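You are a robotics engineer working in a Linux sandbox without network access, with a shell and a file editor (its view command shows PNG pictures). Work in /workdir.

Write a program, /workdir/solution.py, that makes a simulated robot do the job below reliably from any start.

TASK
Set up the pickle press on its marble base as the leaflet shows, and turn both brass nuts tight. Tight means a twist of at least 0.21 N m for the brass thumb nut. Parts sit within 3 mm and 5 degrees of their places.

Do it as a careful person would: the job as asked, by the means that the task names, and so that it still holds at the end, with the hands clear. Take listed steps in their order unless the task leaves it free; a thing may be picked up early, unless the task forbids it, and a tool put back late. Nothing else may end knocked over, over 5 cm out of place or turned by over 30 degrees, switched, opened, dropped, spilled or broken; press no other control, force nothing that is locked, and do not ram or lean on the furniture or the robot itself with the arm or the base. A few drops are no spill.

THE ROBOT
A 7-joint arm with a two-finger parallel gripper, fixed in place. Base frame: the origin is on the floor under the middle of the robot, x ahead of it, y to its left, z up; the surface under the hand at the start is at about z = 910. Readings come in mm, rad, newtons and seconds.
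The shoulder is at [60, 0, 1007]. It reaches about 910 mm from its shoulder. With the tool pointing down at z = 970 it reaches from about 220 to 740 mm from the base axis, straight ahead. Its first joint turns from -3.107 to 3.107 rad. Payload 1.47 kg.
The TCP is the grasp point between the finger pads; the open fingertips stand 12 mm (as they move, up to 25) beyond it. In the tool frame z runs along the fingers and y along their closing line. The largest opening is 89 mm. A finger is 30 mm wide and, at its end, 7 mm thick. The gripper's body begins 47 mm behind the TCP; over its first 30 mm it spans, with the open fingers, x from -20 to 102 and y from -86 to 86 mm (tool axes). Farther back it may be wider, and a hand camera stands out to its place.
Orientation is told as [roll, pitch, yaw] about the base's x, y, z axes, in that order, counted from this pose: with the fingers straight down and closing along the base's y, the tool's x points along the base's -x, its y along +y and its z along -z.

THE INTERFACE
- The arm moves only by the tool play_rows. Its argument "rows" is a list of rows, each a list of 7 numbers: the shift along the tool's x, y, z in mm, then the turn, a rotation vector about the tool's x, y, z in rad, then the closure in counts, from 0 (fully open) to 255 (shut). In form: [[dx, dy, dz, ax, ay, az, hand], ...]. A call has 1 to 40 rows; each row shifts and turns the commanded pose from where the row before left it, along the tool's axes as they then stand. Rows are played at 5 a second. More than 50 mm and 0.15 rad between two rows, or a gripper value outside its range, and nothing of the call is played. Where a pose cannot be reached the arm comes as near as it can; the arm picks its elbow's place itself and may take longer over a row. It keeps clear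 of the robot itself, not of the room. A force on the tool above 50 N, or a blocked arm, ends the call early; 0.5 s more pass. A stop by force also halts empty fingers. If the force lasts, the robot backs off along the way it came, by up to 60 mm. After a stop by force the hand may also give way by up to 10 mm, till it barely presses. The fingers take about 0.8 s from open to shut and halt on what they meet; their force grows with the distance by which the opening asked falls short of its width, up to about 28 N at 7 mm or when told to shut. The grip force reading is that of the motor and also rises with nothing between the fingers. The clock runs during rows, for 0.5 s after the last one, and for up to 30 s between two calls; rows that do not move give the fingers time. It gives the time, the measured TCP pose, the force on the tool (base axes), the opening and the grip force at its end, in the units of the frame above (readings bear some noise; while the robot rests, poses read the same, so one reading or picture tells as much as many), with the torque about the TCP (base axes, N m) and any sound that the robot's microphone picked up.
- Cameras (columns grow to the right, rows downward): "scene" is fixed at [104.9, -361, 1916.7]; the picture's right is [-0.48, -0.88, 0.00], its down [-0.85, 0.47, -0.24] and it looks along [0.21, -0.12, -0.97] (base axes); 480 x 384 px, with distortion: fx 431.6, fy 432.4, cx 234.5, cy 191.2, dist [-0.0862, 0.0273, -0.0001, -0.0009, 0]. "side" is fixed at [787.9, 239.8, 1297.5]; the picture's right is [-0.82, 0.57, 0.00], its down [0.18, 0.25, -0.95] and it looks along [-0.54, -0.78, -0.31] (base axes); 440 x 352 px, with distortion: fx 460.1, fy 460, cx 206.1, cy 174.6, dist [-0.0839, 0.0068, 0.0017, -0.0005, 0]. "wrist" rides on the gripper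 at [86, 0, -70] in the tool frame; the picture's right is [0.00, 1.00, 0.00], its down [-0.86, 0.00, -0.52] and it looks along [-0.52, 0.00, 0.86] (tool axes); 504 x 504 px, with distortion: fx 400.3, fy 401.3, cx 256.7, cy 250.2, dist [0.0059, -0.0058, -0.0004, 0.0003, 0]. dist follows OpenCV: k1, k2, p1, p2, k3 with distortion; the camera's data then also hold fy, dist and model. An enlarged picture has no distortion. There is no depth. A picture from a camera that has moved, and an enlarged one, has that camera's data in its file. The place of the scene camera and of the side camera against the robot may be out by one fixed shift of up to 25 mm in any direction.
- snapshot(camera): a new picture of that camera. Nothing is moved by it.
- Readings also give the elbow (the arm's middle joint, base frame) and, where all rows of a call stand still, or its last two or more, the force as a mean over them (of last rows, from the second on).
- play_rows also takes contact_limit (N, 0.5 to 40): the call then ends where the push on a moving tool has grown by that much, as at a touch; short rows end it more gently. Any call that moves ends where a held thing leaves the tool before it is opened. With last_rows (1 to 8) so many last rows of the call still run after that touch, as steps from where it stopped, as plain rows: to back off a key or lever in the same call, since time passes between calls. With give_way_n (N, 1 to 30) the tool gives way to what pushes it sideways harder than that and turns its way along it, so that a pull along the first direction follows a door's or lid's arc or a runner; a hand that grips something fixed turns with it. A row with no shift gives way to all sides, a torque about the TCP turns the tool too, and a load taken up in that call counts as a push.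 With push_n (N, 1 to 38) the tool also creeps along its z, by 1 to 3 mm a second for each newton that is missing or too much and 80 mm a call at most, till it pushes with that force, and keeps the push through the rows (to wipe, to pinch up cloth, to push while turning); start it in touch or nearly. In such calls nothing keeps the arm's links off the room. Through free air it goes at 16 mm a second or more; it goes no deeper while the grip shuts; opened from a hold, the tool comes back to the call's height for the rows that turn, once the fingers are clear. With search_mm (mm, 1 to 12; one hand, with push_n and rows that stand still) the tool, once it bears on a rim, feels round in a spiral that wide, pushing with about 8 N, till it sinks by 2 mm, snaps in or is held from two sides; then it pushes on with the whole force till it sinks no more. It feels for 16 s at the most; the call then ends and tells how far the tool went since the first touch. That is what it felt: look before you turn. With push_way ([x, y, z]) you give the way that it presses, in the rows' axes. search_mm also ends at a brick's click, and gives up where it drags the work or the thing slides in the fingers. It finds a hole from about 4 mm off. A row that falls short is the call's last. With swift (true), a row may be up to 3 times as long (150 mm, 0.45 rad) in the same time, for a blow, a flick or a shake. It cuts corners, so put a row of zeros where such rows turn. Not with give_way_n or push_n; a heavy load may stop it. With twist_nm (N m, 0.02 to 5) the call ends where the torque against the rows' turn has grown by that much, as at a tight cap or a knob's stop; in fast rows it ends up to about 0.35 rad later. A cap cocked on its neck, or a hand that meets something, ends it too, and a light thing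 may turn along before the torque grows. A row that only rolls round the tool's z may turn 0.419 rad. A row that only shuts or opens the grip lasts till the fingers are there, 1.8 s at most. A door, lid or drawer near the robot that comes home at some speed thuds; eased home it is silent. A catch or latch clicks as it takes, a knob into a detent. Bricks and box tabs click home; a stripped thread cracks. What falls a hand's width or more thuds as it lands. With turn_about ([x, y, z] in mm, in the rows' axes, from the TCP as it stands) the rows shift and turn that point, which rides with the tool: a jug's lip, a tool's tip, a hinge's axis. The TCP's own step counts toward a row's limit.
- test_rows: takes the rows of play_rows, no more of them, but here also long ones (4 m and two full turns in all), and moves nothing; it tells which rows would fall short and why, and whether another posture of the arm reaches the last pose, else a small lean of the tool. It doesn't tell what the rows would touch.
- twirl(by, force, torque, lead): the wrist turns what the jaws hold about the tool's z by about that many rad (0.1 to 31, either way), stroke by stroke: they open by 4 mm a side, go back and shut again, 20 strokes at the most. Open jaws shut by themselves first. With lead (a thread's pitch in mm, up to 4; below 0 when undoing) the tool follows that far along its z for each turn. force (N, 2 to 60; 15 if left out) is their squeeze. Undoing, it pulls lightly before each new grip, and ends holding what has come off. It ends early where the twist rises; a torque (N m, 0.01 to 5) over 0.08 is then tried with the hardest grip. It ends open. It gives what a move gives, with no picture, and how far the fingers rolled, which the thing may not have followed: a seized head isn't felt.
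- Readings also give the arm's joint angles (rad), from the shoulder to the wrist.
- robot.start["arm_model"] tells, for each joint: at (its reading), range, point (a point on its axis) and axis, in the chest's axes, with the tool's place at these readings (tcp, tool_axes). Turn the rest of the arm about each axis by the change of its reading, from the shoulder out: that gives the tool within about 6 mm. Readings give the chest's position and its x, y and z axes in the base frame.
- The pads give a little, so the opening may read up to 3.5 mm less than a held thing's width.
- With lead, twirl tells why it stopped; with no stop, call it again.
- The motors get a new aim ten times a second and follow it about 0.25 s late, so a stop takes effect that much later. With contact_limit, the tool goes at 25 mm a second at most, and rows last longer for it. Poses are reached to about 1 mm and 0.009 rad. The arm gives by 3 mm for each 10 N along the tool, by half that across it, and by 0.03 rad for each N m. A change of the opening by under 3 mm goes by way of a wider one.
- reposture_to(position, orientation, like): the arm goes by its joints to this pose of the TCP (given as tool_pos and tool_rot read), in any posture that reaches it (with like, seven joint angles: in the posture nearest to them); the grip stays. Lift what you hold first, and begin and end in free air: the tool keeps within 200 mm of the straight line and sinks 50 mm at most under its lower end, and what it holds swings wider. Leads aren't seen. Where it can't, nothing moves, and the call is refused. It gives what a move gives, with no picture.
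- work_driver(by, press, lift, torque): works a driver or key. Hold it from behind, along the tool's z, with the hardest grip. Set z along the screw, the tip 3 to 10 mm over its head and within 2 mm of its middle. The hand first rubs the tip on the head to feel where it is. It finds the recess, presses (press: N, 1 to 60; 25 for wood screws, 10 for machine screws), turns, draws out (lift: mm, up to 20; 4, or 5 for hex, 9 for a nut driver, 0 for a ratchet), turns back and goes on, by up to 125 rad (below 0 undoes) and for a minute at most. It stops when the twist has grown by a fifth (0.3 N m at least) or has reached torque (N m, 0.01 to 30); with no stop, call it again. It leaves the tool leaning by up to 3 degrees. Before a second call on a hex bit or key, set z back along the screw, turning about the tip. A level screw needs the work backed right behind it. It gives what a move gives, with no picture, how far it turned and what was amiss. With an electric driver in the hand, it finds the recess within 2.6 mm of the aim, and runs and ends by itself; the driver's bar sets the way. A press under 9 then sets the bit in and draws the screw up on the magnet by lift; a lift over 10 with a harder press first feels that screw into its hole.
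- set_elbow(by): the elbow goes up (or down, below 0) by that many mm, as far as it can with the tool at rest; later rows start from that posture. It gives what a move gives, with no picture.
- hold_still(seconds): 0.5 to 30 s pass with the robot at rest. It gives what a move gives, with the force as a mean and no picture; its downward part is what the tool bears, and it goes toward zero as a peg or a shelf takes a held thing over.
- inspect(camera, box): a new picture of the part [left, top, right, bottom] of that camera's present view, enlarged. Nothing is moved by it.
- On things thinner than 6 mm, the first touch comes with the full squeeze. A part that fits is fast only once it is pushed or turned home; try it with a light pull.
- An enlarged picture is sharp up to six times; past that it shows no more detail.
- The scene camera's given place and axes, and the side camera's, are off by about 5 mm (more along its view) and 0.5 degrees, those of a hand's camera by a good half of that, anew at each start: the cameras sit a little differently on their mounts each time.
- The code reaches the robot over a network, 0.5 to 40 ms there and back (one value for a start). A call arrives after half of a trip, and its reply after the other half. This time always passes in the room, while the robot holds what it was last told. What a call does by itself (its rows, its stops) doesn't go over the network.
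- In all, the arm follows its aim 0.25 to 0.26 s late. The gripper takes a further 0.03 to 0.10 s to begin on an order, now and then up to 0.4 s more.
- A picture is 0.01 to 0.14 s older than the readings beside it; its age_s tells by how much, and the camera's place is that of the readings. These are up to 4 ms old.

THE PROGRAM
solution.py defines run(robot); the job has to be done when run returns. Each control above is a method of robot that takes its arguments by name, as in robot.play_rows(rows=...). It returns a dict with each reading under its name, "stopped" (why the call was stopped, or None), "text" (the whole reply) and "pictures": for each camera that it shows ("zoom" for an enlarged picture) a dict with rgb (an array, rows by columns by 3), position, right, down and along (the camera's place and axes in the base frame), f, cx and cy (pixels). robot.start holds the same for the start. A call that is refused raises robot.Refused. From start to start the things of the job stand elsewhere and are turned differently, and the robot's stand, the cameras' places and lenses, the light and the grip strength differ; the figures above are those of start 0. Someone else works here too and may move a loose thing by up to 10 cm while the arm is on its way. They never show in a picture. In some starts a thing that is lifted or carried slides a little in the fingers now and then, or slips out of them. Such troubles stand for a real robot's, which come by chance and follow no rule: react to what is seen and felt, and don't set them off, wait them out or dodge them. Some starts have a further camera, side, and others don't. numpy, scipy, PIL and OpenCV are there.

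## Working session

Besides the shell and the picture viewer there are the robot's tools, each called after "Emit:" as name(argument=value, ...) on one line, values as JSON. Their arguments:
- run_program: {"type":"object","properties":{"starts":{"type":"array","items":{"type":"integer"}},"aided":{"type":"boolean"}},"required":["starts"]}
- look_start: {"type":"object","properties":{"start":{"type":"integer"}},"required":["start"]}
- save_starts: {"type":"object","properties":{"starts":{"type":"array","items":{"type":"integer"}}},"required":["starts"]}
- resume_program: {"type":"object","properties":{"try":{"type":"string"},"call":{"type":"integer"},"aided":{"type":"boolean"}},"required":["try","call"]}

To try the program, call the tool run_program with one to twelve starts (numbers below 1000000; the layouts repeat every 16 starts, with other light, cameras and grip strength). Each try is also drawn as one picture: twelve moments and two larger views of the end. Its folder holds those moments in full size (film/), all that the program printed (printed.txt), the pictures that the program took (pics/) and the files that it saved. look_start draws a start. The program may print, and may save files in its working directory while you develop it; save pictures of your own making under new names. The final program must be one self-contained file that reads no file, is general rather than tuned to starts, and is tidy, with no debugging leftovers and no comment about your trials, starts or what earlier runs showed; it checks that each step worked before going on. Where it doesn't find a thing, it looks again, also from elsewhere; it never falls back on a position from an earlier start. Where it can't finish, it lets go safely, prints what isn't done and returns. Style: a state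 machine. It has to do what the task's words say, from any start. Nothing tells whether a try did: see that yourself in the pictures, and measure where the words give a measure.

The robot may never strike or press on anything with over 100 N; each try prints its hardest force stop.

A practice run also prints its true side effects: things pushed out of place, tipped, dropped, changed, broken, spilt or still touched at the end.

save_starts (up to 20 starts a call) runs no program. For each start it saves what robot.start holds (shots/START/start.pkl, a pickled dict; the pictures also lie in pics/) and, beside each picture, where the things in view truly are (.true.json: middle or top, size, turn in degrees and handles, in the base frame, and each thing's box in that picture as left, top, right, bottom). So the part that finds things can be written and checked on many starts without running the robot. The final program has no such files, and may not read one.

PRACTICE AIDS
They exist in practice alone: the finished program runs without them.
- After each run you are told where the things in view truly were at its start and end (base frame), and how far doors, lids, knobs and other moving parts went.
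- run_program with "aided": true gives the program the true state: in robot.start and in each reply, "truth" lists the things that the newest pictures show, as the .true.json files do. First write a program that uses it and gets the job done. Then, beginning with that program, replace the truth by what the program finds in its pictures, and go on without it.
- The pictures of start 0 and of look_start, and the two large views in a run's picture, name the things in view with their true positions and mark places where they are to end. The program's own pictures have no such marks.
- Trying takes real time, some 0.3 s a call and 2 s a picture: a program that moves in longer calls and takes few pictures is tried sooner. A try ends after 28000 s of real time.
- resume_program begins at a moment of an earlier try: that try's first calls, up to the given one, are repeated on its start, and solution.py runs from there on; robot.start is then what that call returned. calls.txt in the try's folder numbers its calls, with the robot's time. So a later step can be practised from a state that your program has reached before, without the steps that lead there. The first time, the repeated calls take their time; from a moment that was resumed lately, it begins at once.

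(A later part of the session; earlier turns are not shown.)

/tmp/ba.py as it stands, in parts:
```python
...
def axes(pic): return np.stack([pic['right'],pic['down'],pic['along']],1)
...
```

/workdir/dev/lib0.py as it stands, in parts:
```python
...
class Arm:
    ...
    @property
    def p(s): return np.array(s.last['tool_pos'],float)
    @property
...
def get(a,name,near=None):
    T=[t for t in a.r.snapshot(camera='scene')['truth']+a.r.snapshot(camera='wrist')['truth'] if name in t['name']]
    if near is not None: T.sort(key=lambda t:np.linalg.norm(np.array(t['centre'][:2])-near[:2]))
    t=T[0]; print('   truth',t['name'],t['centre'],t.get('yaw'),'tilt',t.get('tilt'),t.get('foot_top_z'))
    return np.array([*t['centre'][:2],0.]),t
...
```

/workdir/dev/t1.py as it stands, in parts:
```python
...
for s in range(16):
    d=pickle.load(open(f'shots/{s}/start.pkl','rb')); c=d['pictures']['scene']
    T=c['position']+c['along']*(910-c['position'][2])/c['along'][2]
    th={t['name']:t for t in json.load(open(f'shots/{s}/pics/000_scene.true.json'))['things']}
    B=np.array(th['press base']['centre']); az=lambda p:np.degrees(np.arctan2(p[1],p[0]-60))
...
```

View /workdir/pics/z2.png

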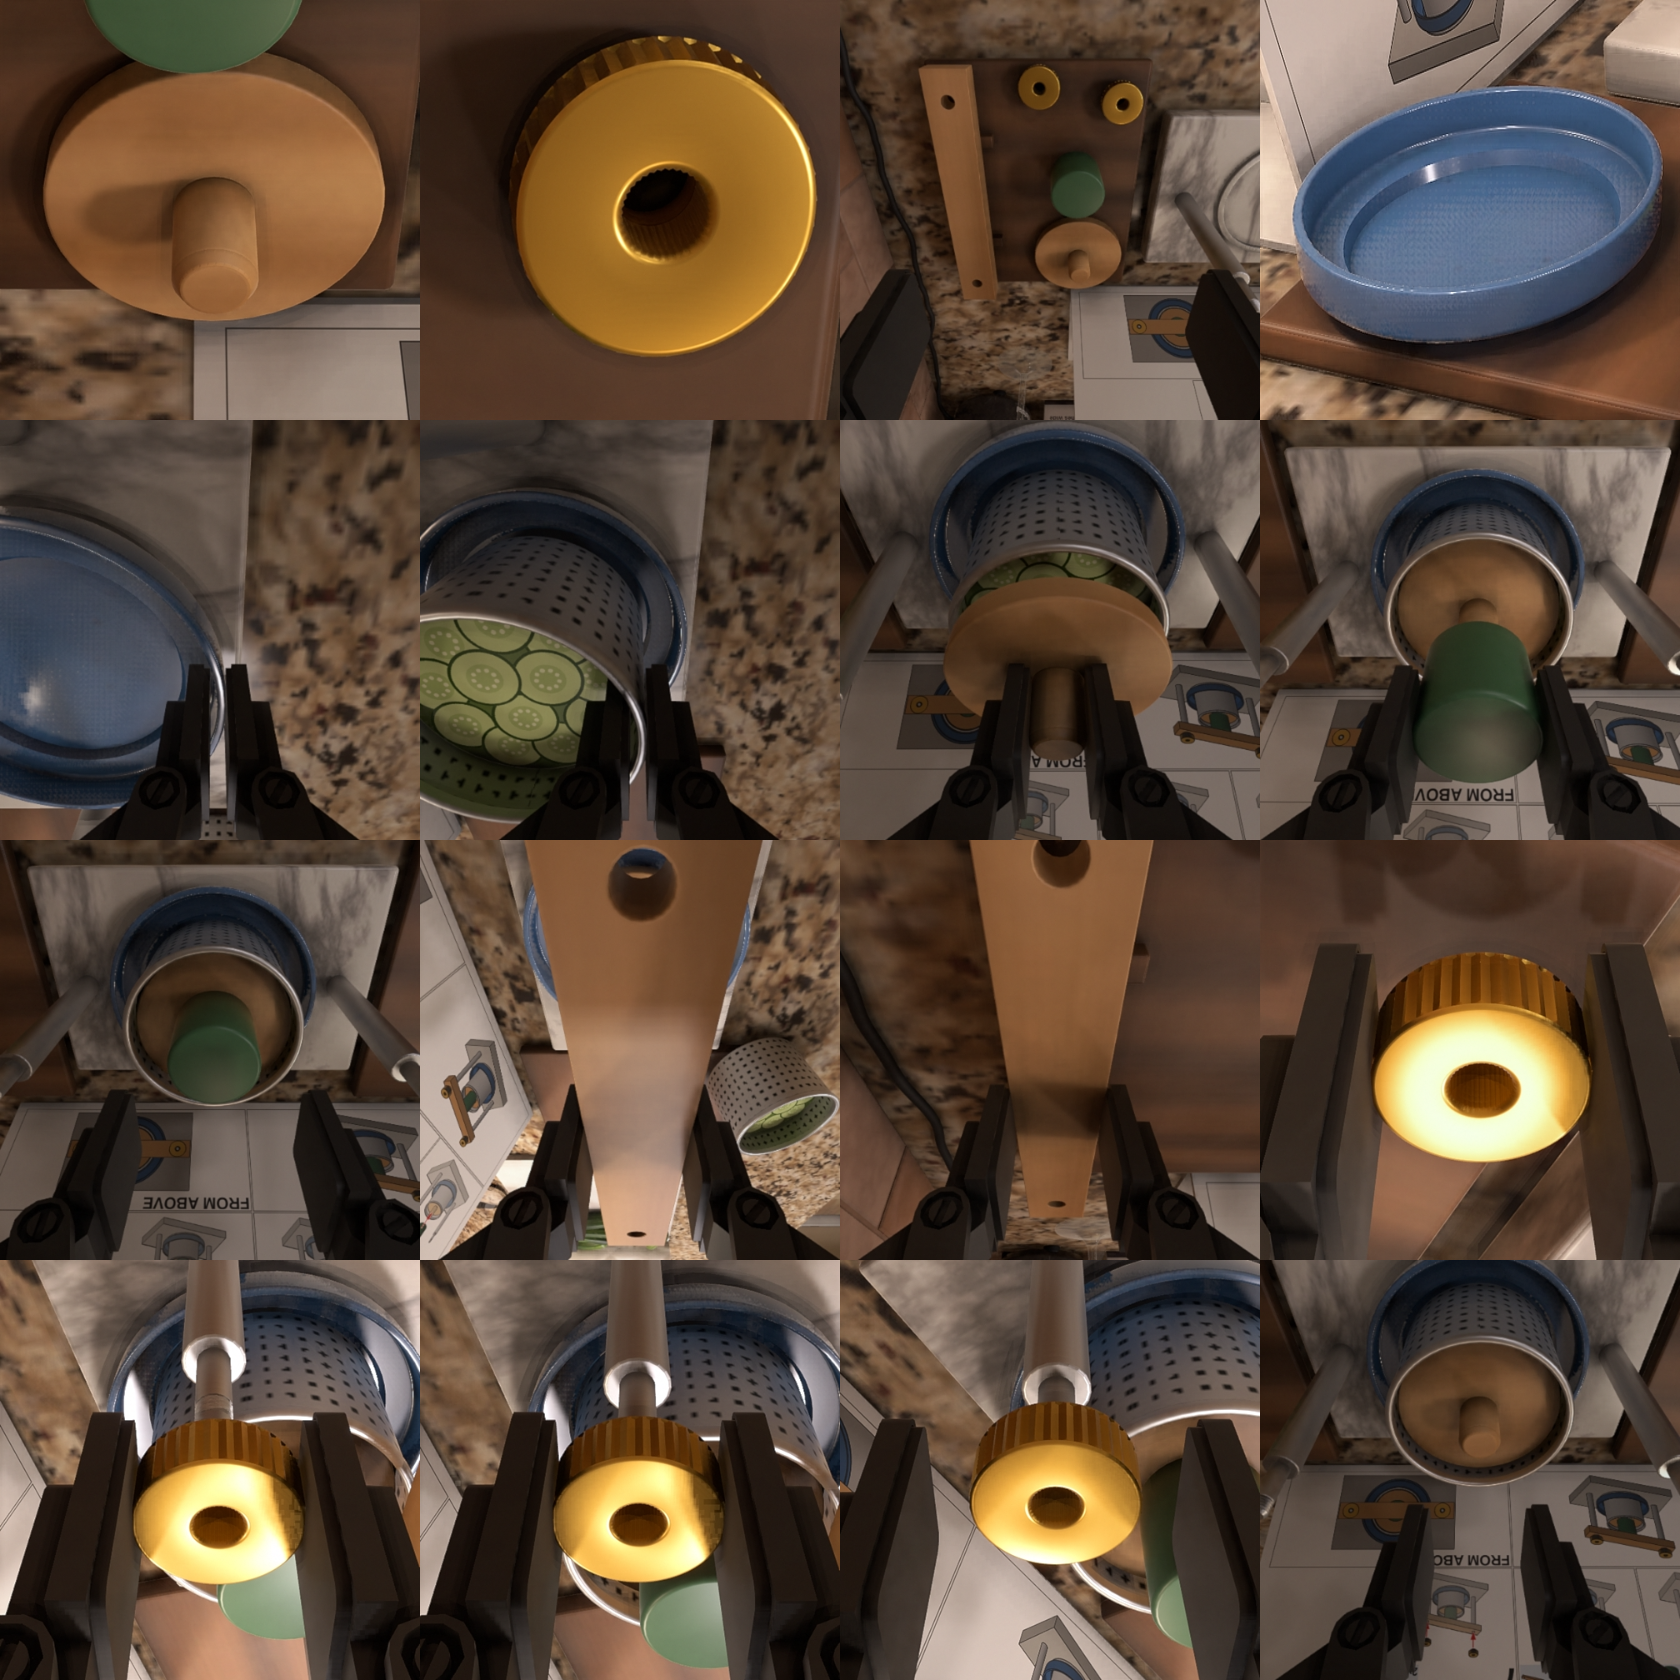

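```bash
mkdir -p /workdir/src && cd /workdir && cat > src/a_geom.py <<'E'
"""Sets up the pickle press on its marble base and turns both brass nuts tight.

Units are mm, rad and N. A "frame" is a 4 x 4 transform; a part's frame has its origin in the middle
of its foot and z along its axis. A "pose" of the hand is [x, y, z, roll, pitch, yaw] as the robot
reads it, with the yaw unwrapped so that it tells the wrist joint's turn.
"""
from dataclasses import dataclass, field
from functools import lru_cache

import cv2
import numpy as np
from scipy import ndimage
from scipy.optimize import least_squares
from scipy.spatial.transform import Rotation

rad = np.radians
UP = np.array([0., 0., 1.])
COUNTER = 910.
SHOULDER = np.array([60., 0., 1007.])
TOOL_DOWN = np.diag([-1., 1., -1.])
FULL_OPENING = 88.9


class Trouble(Exception):
    """A step did not go as planned."""


# ---------------------------------------------------------------- geometry

def unit(v):
    return v / np.maximum(np.linalg.norm(v, axis=-1, keepdims=True), 1e-9)


def frame(origin=(0, 0, 0), turn=(0, 0, 0)):
    T = np.eye(4)
    T[:3, :3] = Rotation.from_rotvec(turn).as_matrix()
    T[:3, 3] = origin
    return T


def apply(T, points):
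    return np.asarray(points) @ T[:3, :3].T + T[:3, 3]


def invert(T):
    return np.linalg.inv(T)


def tilt(T):
    return np.arccos(np.clip(T[2, 2], -1, 1))


def heading(T):
    return np.arctan2(T[1, 0], T[0, 0])


def span(low, high, step):
    return np.linspace(low, high, int(np.ceil((high - low) / step)) + 1)


def grid(*axes):
    return np.stack(np.meshgrid(*axes, indexing='ij'), -1).reshape(-1, len(axes))


def circle(radius, z, step, x=0.):
    a = span(0, 2 * np.pi, min(step / max(radius, 1e-3), 0.8))[:-1]
    return np.c_[x + radius * np.cos(a), radius * np.sin(a), np.full_like(a, z)]


class Tube:
    """An upright cylinder, hollow if it has an inner radius."""

    def __init__(self, outer, low, high, inner=0., x=0.):
        self.outer, self.low, self.high, self.inner, self.x = outer, low, high, inner, x

    def distance(self, p):
        r = np.hypot(p[..., 0] - self.x, p[..., 1])
        d = np.maximum(r - self.outer, np.maximum(self.low - p[..., 2], p[..., 2] - self.high))
        return np.maximum(d, self.inner - r) if self.inner else d

    def surface(self, step):
        rings = [(r, z) for r in span(self.inner, self.outer, step) for z in (self.low, self.high)]
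        rings += [(r, z) for r in (self.inner, self.outer) if r for z in span(self.low, self.high, step)[1:-1]]
        return np.vstack([circle(r, z, step, self.x) for r, z in rings])


class Box:
    def __init__(self, xs, ys, zs):
        self.low, self.high = np.sort(np.array([xs, ys, zs], float)).T

    def distance(self, p):
        d = np.maximum(self.low - p, p - self.high)
        return np.maximum(d[..., 0], np.maximum(d[..., 1], d[..., 2]))

    def surface(self, step):
        p = grid(*[span(a, b, step) for a, b in zip(self.low, self.high)])
        return p[self.distance(p) > -1e-6]

    def edges(self):
        corners = grid(*zip(self.low, self.high))
        return [(a, b) for a in corners for b in corners if (a < b).sum() == 1 and (a <= b).all()]


def tip_length(opening):
    """How far the fingertips stand beyond the TCP."""
    return np.sqrt(55 ** 2 - (35.465 - (FULL_OPENING - opening) / 2) ** 2) - 30.04


def hand_solids(opening):
    """The fingers, the gripper's body, the camera and the wrist, in the tool frame."""
    y, tip = opening / 2, tip_length(opening)
    solids = [Box((-20, 20), (-54, 54), (-80, -47)), Box((-40, 40), (-54, 54), (-165, -80)),
              Box((-62, -40), (-25, 25), (-137, -93)), Box((40, 72), (-12, 12), (-135, -70)),
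              Box((72, 104), (-16, 16), (-100, -53)), Tube(52, -290, -165)]
    for s in (-1, 1):
        solids += [Box((-15, 15), (s * y, s * (y + 7)), (tip - 40, tip)),
                   Box((-8, 8), (s * (y + 7), s * (y + 13.5)), (tip - 40, tip - 9)),
                   Box((-16, 16), (s * y, s * (y + 27)), (tip - 55, tip - 36)),
                   Box((-20, 20), (s * y, s * min(y + 50, 86)), (-75, tip - 55))]
    return solids


# ---------------------------------------------------------------- the parts

@dataclass(eq=False)
class Kind:
    """Shape and look of a part."""
    name: str
    solids: list                 # the first one bears the part's colour
    colour: tuple                # mean and spread of log(R/G), log(B/G) and brightness, against the counter
    circles: list = ()           # visible round edges: radius, z, x
    limbs: list = ()             # round sides seen in outline: radius, lowest z, highest z, x
    step: float = 2.             # distance between points along its edges

    @property
    def round(self):
        return isinstance(self.solids[0], Tube)

    @property
    def height(self):
        return self.surface(6)[:, 2].max()

    @property
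    def radius(self):
        return np.linalg.norm(self.surface(6)[:, :2], axis=1).max()

    @lru_cache(maxsize=None)
    def surface(self, step):
        points = np.vstack([s.surface(step) for s in self.solids])
        return points[np.min([s.distance(points) for s in self.solids], 0) > -0.01]

    def edges(self, eye):
        """Points on the part's edges and the edges' directions, for a camera at eye (part frame)."""
        points, along = [], []
        for r, z, x in self.circles:
            points.append(circle(r, z, min(self.step, r / 5), x))
            along.append(np.cross(UP, points[-1] - [x, 0, z]) / r)
        lines = [] if self.round else self.solids[0].edges()
        for r, low, high, x in self.limbs:
            d = np.hypot(eye[0] - x, eye[1])
            if d > 1.05 * r:
                for a in np.arctan2(eye[1], eye[0] - x) + np.array([-1, 1]) * np.arccos(r / d):
                    foot = np.array([x + r * np.cos(a), r * np.sin(a), 0])
                    lines.append((foot + low * UP, foot + high * UP))
        for a, b in lines:
            length = np.linalg.norm(b - a)
            points.append(a + np.outer(span(1, length - 1, self.step), b - a) / length)
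            along.append(np.tile((b - a) / length, (len(points[-1]), 1)))
        return np.vstack(points), np.vstack(along)


POST_X = 86.
WOOD = ((0.14, -0.16, 0.05), (0.09, 0.15, 0.5))
BASE = Kind('marble base',
            [Box((-110, 110), (-72.5, 72.5), (0, 24)), Tube(55, 24, 28, 49.5)]
            + [Tube(r, 24, top, x=x) for r, top in ((7.5, 125), (4, 150)) for x in (-POST_X, POST_X)],
            ((-0.17, 0.2, 0.3), (0.07, 0.08, 0.5)),
            circles=[(49.5, 28, 0), (55, 28, 0)] + [(r, z, x) for r, z in ((7.5, 124.6), (3, 150))
                                                    for x in (-POST_X, POST_X)],
            limbs=[(r, low, high, x) for r, low, high in ((7.5, 26, 124), (4, 126, 148)) for x in (-POST_X, POST_X)],
            step=4)
DISH = Kind('drip dish', [Tube(65, 5, 10.5, 49), Tube(49, 0, 5), Tube(65, 5, 24, 62)],
            ((-0.55, 0.55, -0.1), (0.17, 0.14, 0.6)),
            circles=[(65, 23, 0), (62, 23, 0), (62, 10.5, 0), (49, 10.5, 0), (48, 5, 0), (65, 6, 0)], step=3)
BASKET = Kind('cucumber basket', [Tube(44, 40, 45), Tube(46, 0, 66, 44), Tube(44, 0, 40)],
              ((-0.3, -0.25, 0.2), (0.08, 0.2, 0.5)),
              circles=[(46.4, 65, 0), (44, 65, 0), (45, 0, 0)], limbs=[(45, 2, 62, 0)], step=2.5)
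PLATE = Kind('pressing plate', [Tube(42, 0, 11), Tube(10, 11, 37)], WOOD,
             circles=[(42, 10.5, 0), (42, 0.5, 0), (8, 37, 0)], limbs=[(10, 13, 33, 0)])
BLOCK = Kind('pressing block', [Tube(21, 28, 40), Tube(21, 0, 28, 11)],
             ((-0.6, -0.05, -0.4), (0.16, 0.12, 0.5)),
             circles=[(20.6, 39.4, 0), (20.6, 0.6, 0), (11, 0, 0)], limbs=[(21, 2, 38, 0)], step=1.5)
BAR = Kind('cross bar', [Box((-108, 108), (-16, 16), (0, 18))], WOOD,
           circles=[(5, z, x) for z in (0, 18) for x in (-POST_X, POST_X)], step=3)
NUT = Kind('thumb nut', [Tube(15, 5, 16, 4), Tube(8, 0, 5, 4)],
           ((0.1, -0.9, 0.1), (0.14, 0.35, 0.7)),
           circles=[(14.8, 15.8, 0), (4.3, 16, 0), (14.8, 5.2, 0), (8, 0, 0), (4.3, 0, 0)], step=1.2)

E
cat > src/b_vision.py <<'E'

# ---------------------------------------------------------------- pictures

def sample(image, uv):
    uv = np.asarray(uv, np.float32).reshape(-1, uv.shape[-2], 2)
    return cv2.remap(image, uv, None, cv2.INTER_LINEAR, borderMode=cv2.BORDER_CONSTANT)


def log_colour(rgb):
    c = np.log(cv2.GaussianBlur(rgb.astype(np.float32), (0, 0), 0.9) + 6)
    return np.dstack([c[..., 0] - c[..., 1], c[..., 2] - c[..., 1], c[..., 1]])


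def counter_colour(pictures):
    """A camera's colour of the speckled counter, against which all other colours are told."""
    speckled = []
    for picture in pictures:
        c = log_colour(picture['rgb'])
        detail = np.abs(c[..., 2] - cv2.GaussianBlur(c[..., 2], (0, 0), 3))
        busy = cv2.medianBlur(np.uint8(np.clip(detail * 600, 0, 255)), 21)
        speckled.append(c[(busy >= np.percentile(busy, 70)) & (c[..., 0] > 0.1) & (c[..., 2] > 3.3)])
    return np.median(np.vstack(speckled), 0)


class View:
    """A picture with its camera's geometry. mount is the camera's shift and turn from where it is said to be."""

    def __init__(self, picture, mount=np.zeros(6), counter=None, hand=None):
        self.rgb, self.counter, self.hand = picture['rgb'], counter, hand
        told = np.eye(4)
        told[:3] = np.stack([picture[k] for k in ('right', 'down', 'along', 'position')], 1)
        camera = told @ frame(mount[:3], mount[3:])
        self.axes, self.eye = camera[:3, :3], camera[:3, 3]
        self.K = np.array([[picture['f'], 0, picture['cx']], [0, picture.get('fy', picture['f']), picture['cy']],
                           [0, 0, 1]], float)
        self.dist = np.array(picture.get('dist', np.zeros(5)), float)
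        self.cache = {}

    def project(self, points):
        c = (points - self.eye) @ self.axes
        depth = np.maximum(c[..., 2], 1.)
        x, y = np.clip(c[..., 0] / depth, -1.2, 1.2), np.clip(c[..., 1] / depth, -1.2, 1.2)
        if self.dist.any():
            k1, k2, p1, p2, k3 = self.dist
            r = x * x + y * y
            gain = 1 + r * (k1 + r * (k2 + r * k3))
            x, y = x * gain + 2 * p1 * x * y + p2 * (r + 2 * x * x), y * gain + p1 * (r + 2 * y * y) + 2 * p2 * x * y
        return np.stack([x * self.K[0, 0] + self.K[0, 2], y * self.K[1, 1] + self.K[1, 2]], -1)

    def rays(self, uv):
        flat = cv2.undistortPoints(np.float64(uv).reshape(-1, 1, 2), self.K, self.dist).reshape(-1, 2)
        return unit(np.c_[flat, np.ones(len(flat))] @ self.axes.T)

    def on_counter(self, uv):
        rays = self.rays(uv)
        return self.eye + rays * ((COUNTER - self.eye[2]) / rays[:, 2:])

    def pixel(self, point):
        """The size of a pixel at this point."""
        return max((point - self.eye) @ self.axes[:, 2], 30) / self.K[0, 0]

    def frames(self, points, border=3):
        uv = self.project(points)
        return ((uv > border) & (uv < np.array(self.rgb.shape[1::-1]) - 1 - border)).all(-1)

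    def sees(self, points, own, others):
        """Which points lie in the picture and are hidden neither by their own part nor by others."""
        seen = self.frames(points)
        steps = np.r_[1.5:30:1.5, 30:200:4]
        for (solids, T), margin in [(own, -0.4)] + [(o, 0.8) for o in others + ([self.hand] if self.hand else [])]:
            way = self.eye - points[seen]
            reach = np.minimum(steps[steps > 2 * margin], np.linalg.norm(way, axis=1)[:, None] - 45)
            local = apply(invert(T), points[seen, None] + unit(way)[:, None] * reach[..., None])
            seen[seen] = ~np.any([(s.distance(local) < margin).any(1) for s in solids], 0)
        return seen

    def likeness(self, kind):
        """How well each pixel's colour fits the part, from 0 to 1."""
        if kind not in self.cache:
            mean, spread = np.float32(kind.colour)
            misfit = (((log_colour(self.rgb) - self.counter - mean) / spread) ** 2).sum(-1)
            self.cache[kind] = np.float32(1 / (1 + (misfit / 5) ** 3))
        return self.cache[kind]

    def edge_field(self, blur):
        """Each pixel's edge direction as a doubled angle, scaled by the squared contrast, and that contrast."""
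        blur = 0.7 * 1.3 ** max(0, round(np.log(blur / 0.7) / np.log(1.3)))
        if blur not in self.cache:
            r, g, b = cv2.split(cv2.GaussianBlur(self.rgb.astype(np.float32), (0, 0), blur))
            level = cv2.GaussianBlur(r + g + b, (0, 0), 4 * blur + 4) / 3 + 15
            image = np.dstack([(r + g + b) / 3, 1.5 * (r - g), 1.5 * (b - g)])
            gy, gx = np.gradient(image, axis=(0, 1)) * (np.float32(2.5 * np.hypot(blur, 1)) / level[..., None])
            self.cache[blur] = np.dstack([(gx * gx - gy * gy).sum(-1), (2 * gx * gy).sum(-1), (gx * gx + gy * gy).sum(-1)])
        return self.cache[blur]


class Outline:
    """The edges and the coloured skin that a part shows in one view, in the part's frame."""

    def __init__(self, kind, T, view, others, thin=1):
        self.kind, self.view = kind, view
        points, along = (a[::thin] for a in kind.edges(apply(invert(T), view.eye)))
        skin = kind.solids[0].surface(kind.step * 3)
        skin = skin[::max(1, len(skin) * thin // 400)]
        seen = view.sees(apply(T, np.vstack([points, skin])), (kind.solids, T), others)
        self.points, self.along = points[seen[:len(points)]], along[seen[:len(points)]]
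        self.skin = skin[seen[len(points):]]
        self.pixel = view.pixel(apply(T, UP * kind.height / 2))

    def placed(self, T):
        """The edge points, the directions across the edges, and those directions in the picture as doubled angles."""
        points = apply(T, self.points)
        across = unit(np.cross(points - self.view.eye, self.along @ T[:3, :3].T))
        t = unit(self.view.project(points + self.along @ T[:3, :3].T * 0.2) - self.view.project(points))
        return points, across, np.c_[t[:, 1] ** 2 - t[:, 0] ** 2, -2 * t[:, 0] * t[:, 1]]

    def colour(self, T, shifts):
        if not len(self.skin):
            return np.zeros(len(shifts))
        return sample(self.view.likeness(self.kind), self.view.project(apply(T, self.skin) + shifts[:, None])).mean(1)

    def rough_scores(self, T, shifts, blur):
        """How well the part fits the picture at each of these shifts."""
        points, _, angle = self.placed(T)
        f = sample(self.view.edge_field(blur / self.pixel), self.view.project(points + shifts[:, None]))
        return ((f[..., :2] * angle).sum(-1) / (f[..., 2] + 0.01)).mean(1) + 0.5 * self.colour(T, shifts)

    def nearest_edges(self, T, window):
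        """For each edge point: how far across lies the picture's edge, and how clear it is (0 to 1)."""
        points, across, angle = self.placed(T)
        window = max(window, 1.5 * self.pixel)
        offsets = np.linspace(-1.5 * window, 1.5 * window, 31)
        f = sample(self.view.edge_field(max(window / 6, 0.1) / self.pixel),
                   self.view.project(points[:, None] + across[:, None] * offsets[:, None]))
        strength = np.sqrt(np.maximum((f[..., :2] * angle[:, None]).sum(-1), 0))
        left, middle, right = strength[:, :-2], strength[:, 1:-1], strength[:, 2:]
        worth = (middle >= np.maximum(left, right)) * middle / (middle + 0.1) * np.exp(-0.5 * (offsets[1:-1] / window) ** 2)
        at = np.arange(len(points)), worth.argmax(1)
        shift = 0.5 * (left[at] - right[at]) / np.minimum(left[at] - 2 * middle[at] + right[at], -1e-6)
        found = offsets[1:-1][at[1]] + np.clip(shift, -1, 1) * (offsets[1] - offsets[0])
        return points, across, found, (worth[at] > 0) * middle[at] ** 2 / (middle[at] ** 2 + 0.05 ** 2)


@dataclass
class Fit:
    T: np.ndarray
    edges: float = 0.            # share of the part's visible edges that the pictures show
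    colour: float = 0.           # share of its visible skin that has its colour

    @property
    def score(self):
        return self.edges + 0.5 * min(self.colour, 0.8)

    @property
    def good(self):
        return self.edges > 0.42 and self.colour > 0.2


def outlines(kind, T, views, others, thin=1):
    return [o for o in (Outline(kind, T, v, others, thin) for v in views) if len(o.points) * thin >= 24]


def refine(kind, T, views, others, slack, axes=np.eye(3), windows=(3, 2, 1.2, 0.7, 0.5)):
    """Pulls a part's frame onto the pictures' edges. slack: how far it may shift and turn along these axes."""
    moved, shown = np.zeros(6), []
    for i, window in enumerate(windows):
        if i in (0, 2):
            shown = outlines(kind, T, views, others)
        if not shown:
            return Fit(T)
        middle = apply(T, UP * kind.height / 2)
        points, across, found, clear = map(np.concatenate, zip(*[o.nearest_edges(T, window) for o in shown]))
        noise = np.concatenate([np.full(len(o.points), np.hypot(0.15, 0.6 * o.pixel)) for o in shown])
        J = np.c_[across @ axes, np.cross(points - middle, across) @ axes]
        prior, step = 1 / np.square(slack), np.zeros(6)
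        for _ in range(5):
            weight = 0.1 * clear / noise ** 2 / (1 + ((found - J @ step) / np.maximum(noise, window / 4)) ** 2)
            step = np.linalg.solve((J.T * weight) @ J + np.diag(prior), (J.T * weight) @ found - prior * moved)
        moved += step
        T = frame(middle + axes @ step[:3], axes @ step[3:]) @ frame(-middle) @ T
    hits = clear / (1 + ((found - J @ step) / (2.5 * noise)) ** 4)
    colour = np.average([o.colour(T, np.zeros((1, 3)))[0] for o in shown], weights=[len(o.points) for o in shown])
    return Fit(T, hits.mean(), colour)


def search(kind, seeds, shifts, views, others, slack, axes=np.eye(3), keep=3):
    """Tries each seed frame at each shift, and refines the most promising ones."""
    tried = []
    for T in seeds:
        shown = outlines(kind, T, views, others, thin=2)
        if shown:
            scores = np.average([o.rough_scores(T, shifts, 0.45 * kind.step) for o in shown], 0,
                                [len(o.points) for o in shown])
            tried.append((scores.max(), frame(shifts[scores.argmax()]) @ T))
    tried.sort(key=lambda t: -t[0])
    fits = [refine(kind, T, views, others, slack, axes) for _, T in tried[:keep]]
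    return max(fits, key=lambda f: f.score, default=Fit(seeds[0]))

E
cat > dev/ut.py <<'E'
import sys,pickle,json,time,glob,os
exec(''.join(open(f).read() for f in sorted(glob.glob('/workdir/src/*.py'))))
np.set_printoptions(precision=2,suppress=True,linewidth=200)
KN={'press base':BASE,'drip dish':DISH,'cucumber basket':BASKET,'wooden pressing plate':PLATE,'green pressing block':BLOCK,'cross bar':BAR,'brass thumb nut':NUT}
def truths(tr):
    return [(KN[t['name']],frame([*t['centre'][:2],t['centre'][2]-KN[t['name']].height/2],[0,0,rad(t['yaw'])]),t) for t in tr or [] if t['name'] in KN]
def overlay(view,items,scale=2,others=()):
    im=cv2.resize(view.rgb[:,:,::-1],None,fx=scale,fy=scale,interpolation=cv2.INTER_CUBIC)
    for k,T in items:
        o=Outline(k,T,view,[(a.solids,b) for a,b in list(items)+list(others) if b is not T])
        for u in view.project(apply(T,o.points)):
            cv2.circle(im,tuple(int(c) for c in np.round((u+.5)*scale-.5)),1,(0,0,255) if k is not NUT else (255,0,0),-1)
    return im
def sheet(name,ims,cols,size):
    ims=[cv2.resize(i,(size,int(size*i.shape[0]/i.shape[1])),interpolation=cv2.INTER_AREA) for i in ims]
    ims=[np.pad(i,((0,size-i.shape[0]),(0,0),(0,0))) for i in ims]
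    while len(ims)%cols: ims.append(np.zeros_like(ims[0]))
    cv2.imwrite(name,np.vstack([np.hstack(ims[i:i+cols]) for i in range(0,len(ims),cols)]))
E
cat > dev/t2.py <<'E'
exec(open('dev/ut.py').read())
S={k:[] for k in KN.values()}
for s in range(16):
    d=pickle.load(open(f'shots/{s}/start.pkl','rb')); pic=d['pictures']['wrist']
    th=truths(json.load(open(f'shots/{s}/pics/000_scene.true.json'))['things'])
    cc=counter_colour([pic]); Th=frame(d['tool_pos']); Th[:3,:3]=TOOL_DOWN
    v=View(pic,counter=cc,hand=(hand_solids(88.9),Th)); f=log_colour(v.rgb)-cc; out=''
    for k,T,t in th:
        oth=[(a.solids,b) for a,b,_ in th if b is not T]
        t0=time.time(); fit=search(k,[T],grid(span(-4,4,2),span(-4,4,2),[0]),[v],oth,[5,5,1,.01,.01,.03])
        if fit.edges==0: continue
        o=Outline(k,fit.T,v,oth)
        out+=f' {k.name.split()[-1]} {fit.edges:.2f}/{fit.colour:.2f}'
        if len(o.skin)>5: S[k].append(sample(np.float32(f),v.project(apply(fit.T,o.skin)))[0])
    print(s,cc,out,round(time.time()-t0,2))
for k in S:
    a=np.vstack(S[k]); print(k.name,[np.percentile(a[:,i],[10,30,50,70,90]) for i in range(3)])
E
python dev/t2.py
```

```text
0 [ 0.27 -0.28  4.55]  base 0.77/0.73 dish 0.72/0.31 basket 0.95/0.86 0.0
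1 [ 0.33 -0.26  4.71]  base 0.65/0.60 dish 0.85/0.41 basket 0.92/0.84 plate 0.92/0.96 nut 0.93/0.76 nut 0.94/0.67 0.12
2 [ 0.24 -0.26  4.47]  base 0.81/0.68 dish 0.85/0.50 basket 0.94/0.84 plate 0.53/0.50 block 0.75/0.43 bar 0.95/0.91 nut 0.96/0.81 nut 0.94/0.74 0.15
3 [ 0.22 -0.22  4.39]  dish 0.82/0.61 basket 0.97/0.87 0.0
4 [ 0.31 -0.25  4.49]  base 0.81/0.78 basket 0.89/0.00 plate 0.27/0.07 block 0.41/0.05 bar 0.98/0.92 nut 0.95/0.77 nut 0.45/0.11 0.2
5 [ 0.3  -0.26  4.66]  base 0.85/0.76 dish 0.86/0.39 basket 0.94/0.83 nut 0.96/0.83 nut 0.87/0.65 0.06
6 [ 0.29 -0.32  4.56]  base 0.71/0.83 dish 0.81/0.62 basket 0.97/0.92 plate 0.86/0.95 block 0.94/0.76 bar 0.57/0.70 nut 0.80/0.68 nut 0.91/0.73 0.21
7 [ 0.3  -0.3   4.41]  base 0.78/0.69 dish 0.86/0.69 basket 0.95/0.83 nut 0.94/0.82 0.01
8 [ 0.29 -0.27  4.39]  base 0.72/0.82 dish 0.66/0.15 basket 0.93/0.86 0.0
9 [ 0.25 -0.25  4.48]  base 0.77/0.74 dish 0.83/0.58 basket 0.98/0.86 block 0.99/0.00 nut 0.95/0.73 0.01
10 [ 0.24 -0.25  4.76]  dish 0.43/0.10 basket 0.71/0.55 0.01
11 [ 0.27 -0.27  4.5 ]  base 0.87/0.78 dish 0.85/0.56 basket 0.65/0.65 nut 0.93/0.77 0.0
12 [ 0.33 -0.3   4.42]  base 0.79/0.78 plate 0.80/0.92 block 0.94/0.69 bar 0.75/0.99 nut 0.78/0.85 nut 0.84/0.91 0.22
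13 [ 0.24 -0.22  4.45]  base 0.75/0.73 dish 0.88/0.54 basket 0.97/0.88 nut 0.94/0.75 nut 0.97/0.77 0.07
14 [ 0.28 -0.26  4.56]  base 0.60/0.68 dish 0.54/0.09 basket 0.91/0.77 plate 0.32/0.15 block 0.41/0.05 bar 0.95/0.82 nut 0.98/0.71 nut 0.46/0.34 0.2
15 [ 0.3  -0.27  4.38]  base 0.78/0.81 plate 0.85/0.93 block 0.95/0.75 bar 0.92/0.98 nut 0.81/0.89 nut 0.93/0.92 0.22
marble base [array([-0.15, -0.13, -0.11, -0.08,  0.01]), array([0.  , 0.11, 0.14, 0.16, 0.18]), array([-0.37,  0.19,  0.46,  0.62,  0.81])]
drip dish [array([-0.41, -0.33, -0.25, -0.06,  0.09]), array([0.07, 0.19, 0.34, 0.42, 0.48]), array([-1.35, -0.61, -0.17,  0.09,  0.32])]
cucumber basket [array([-0.24, -0.22, -0.21, -0.2 , -0.17]), array([-0.29, -0.24, -0.21, -0.17, -0.01]), array([-0.56,  0.09,  0.41,  0.54,  0.72])]
pressing plate [array([-0.06,  0.  ,  0.12,  0.16,  0.19]), array([-0.29, -0.24, -0.21, -0.03,  0.1 ]), array([-1.16, -0.79, -0.33, -0.05,  0.17])]
pressing block [array([-0.5 , -0.46, -0.23, -0.07, -0.05]), array([-0.22, -0.16, -0.1 ,  0.08,  0.1 ]), array([-0.85, -0.75, -0.47, -0.16,  0.04])]
cross bar [array([0.09, 0.13, 0.15, 0.16, 0.2 ]), array([-0.27, -0.23, -0.21, -0.19, -0.13]), array([-0.73, -0.32, -0.09,  0.11,  0.27])]
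thumb nut [array([0.01, 0.13, 0.18, 0.23, 0.32]), array([-0.99, -0.82, -0.66, -0.48, -0.21]), array([-1.1 , -0.68, -0.42, -0.13,  0.2 ])]
```

```bash
cd /workdir && cat > dev/t3.py <<'E'
exec(open('dev/ut.py').read())
ims=[]
def handim(v,w,Th):
    im=np.ascontiguousarray((255*(v.rgb[:,:,::-1]/255.)**0.6).astype('u1'))
    for s in hand_solids(w):
        if isinstance(s,Box) and s.high[2]>-60 and s.low[0]<30:
            for a,b in s.edges():
                P=apply(Th,a+np.outer(np.linspace(0,1,30),b-a)); ok=(P-v.eye)@v.axes[:,2]>10
                for u in v.project(P[ok]): cv2.circle(im,tuple(int(c) for c in u),1,(0,255,0),-1)
    return im
for s in (4,14):
    d=pickle.load(open(f'shots/{s}/start.pkl','rb')); pic=d['pictures']['wrist']; Th=frame(d['tool_pos']); Th[:3,:3]=TOOL_DOWN
    th=truths(json.load(open(f'shots/{s}/pics/000_scene.true.json'))['things'])
    v=View(pic,hand=(hand_solids(88.9),Th)); ims.append(overlay(v,[(k,T) for k,T,_ in th]))
ims.append(handim(v,88.9,Th))
mount=np.array([-1.15,.78,2.0,-.0021,-.0008,-.0008])
M=pickle.load(open('runs/013_start3/log.pkl','rb'))
for i in (0,9,18):
    l=M[i]; Th=frame(l['p']); Th[:3,:3]=l['R']; ims.append(handim(View(l['pic'],mount),l['width'],Th))
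sheet('pics/o1.png',ims,3,620)
E
python dev/t3.py
```

```text
(no output)
```

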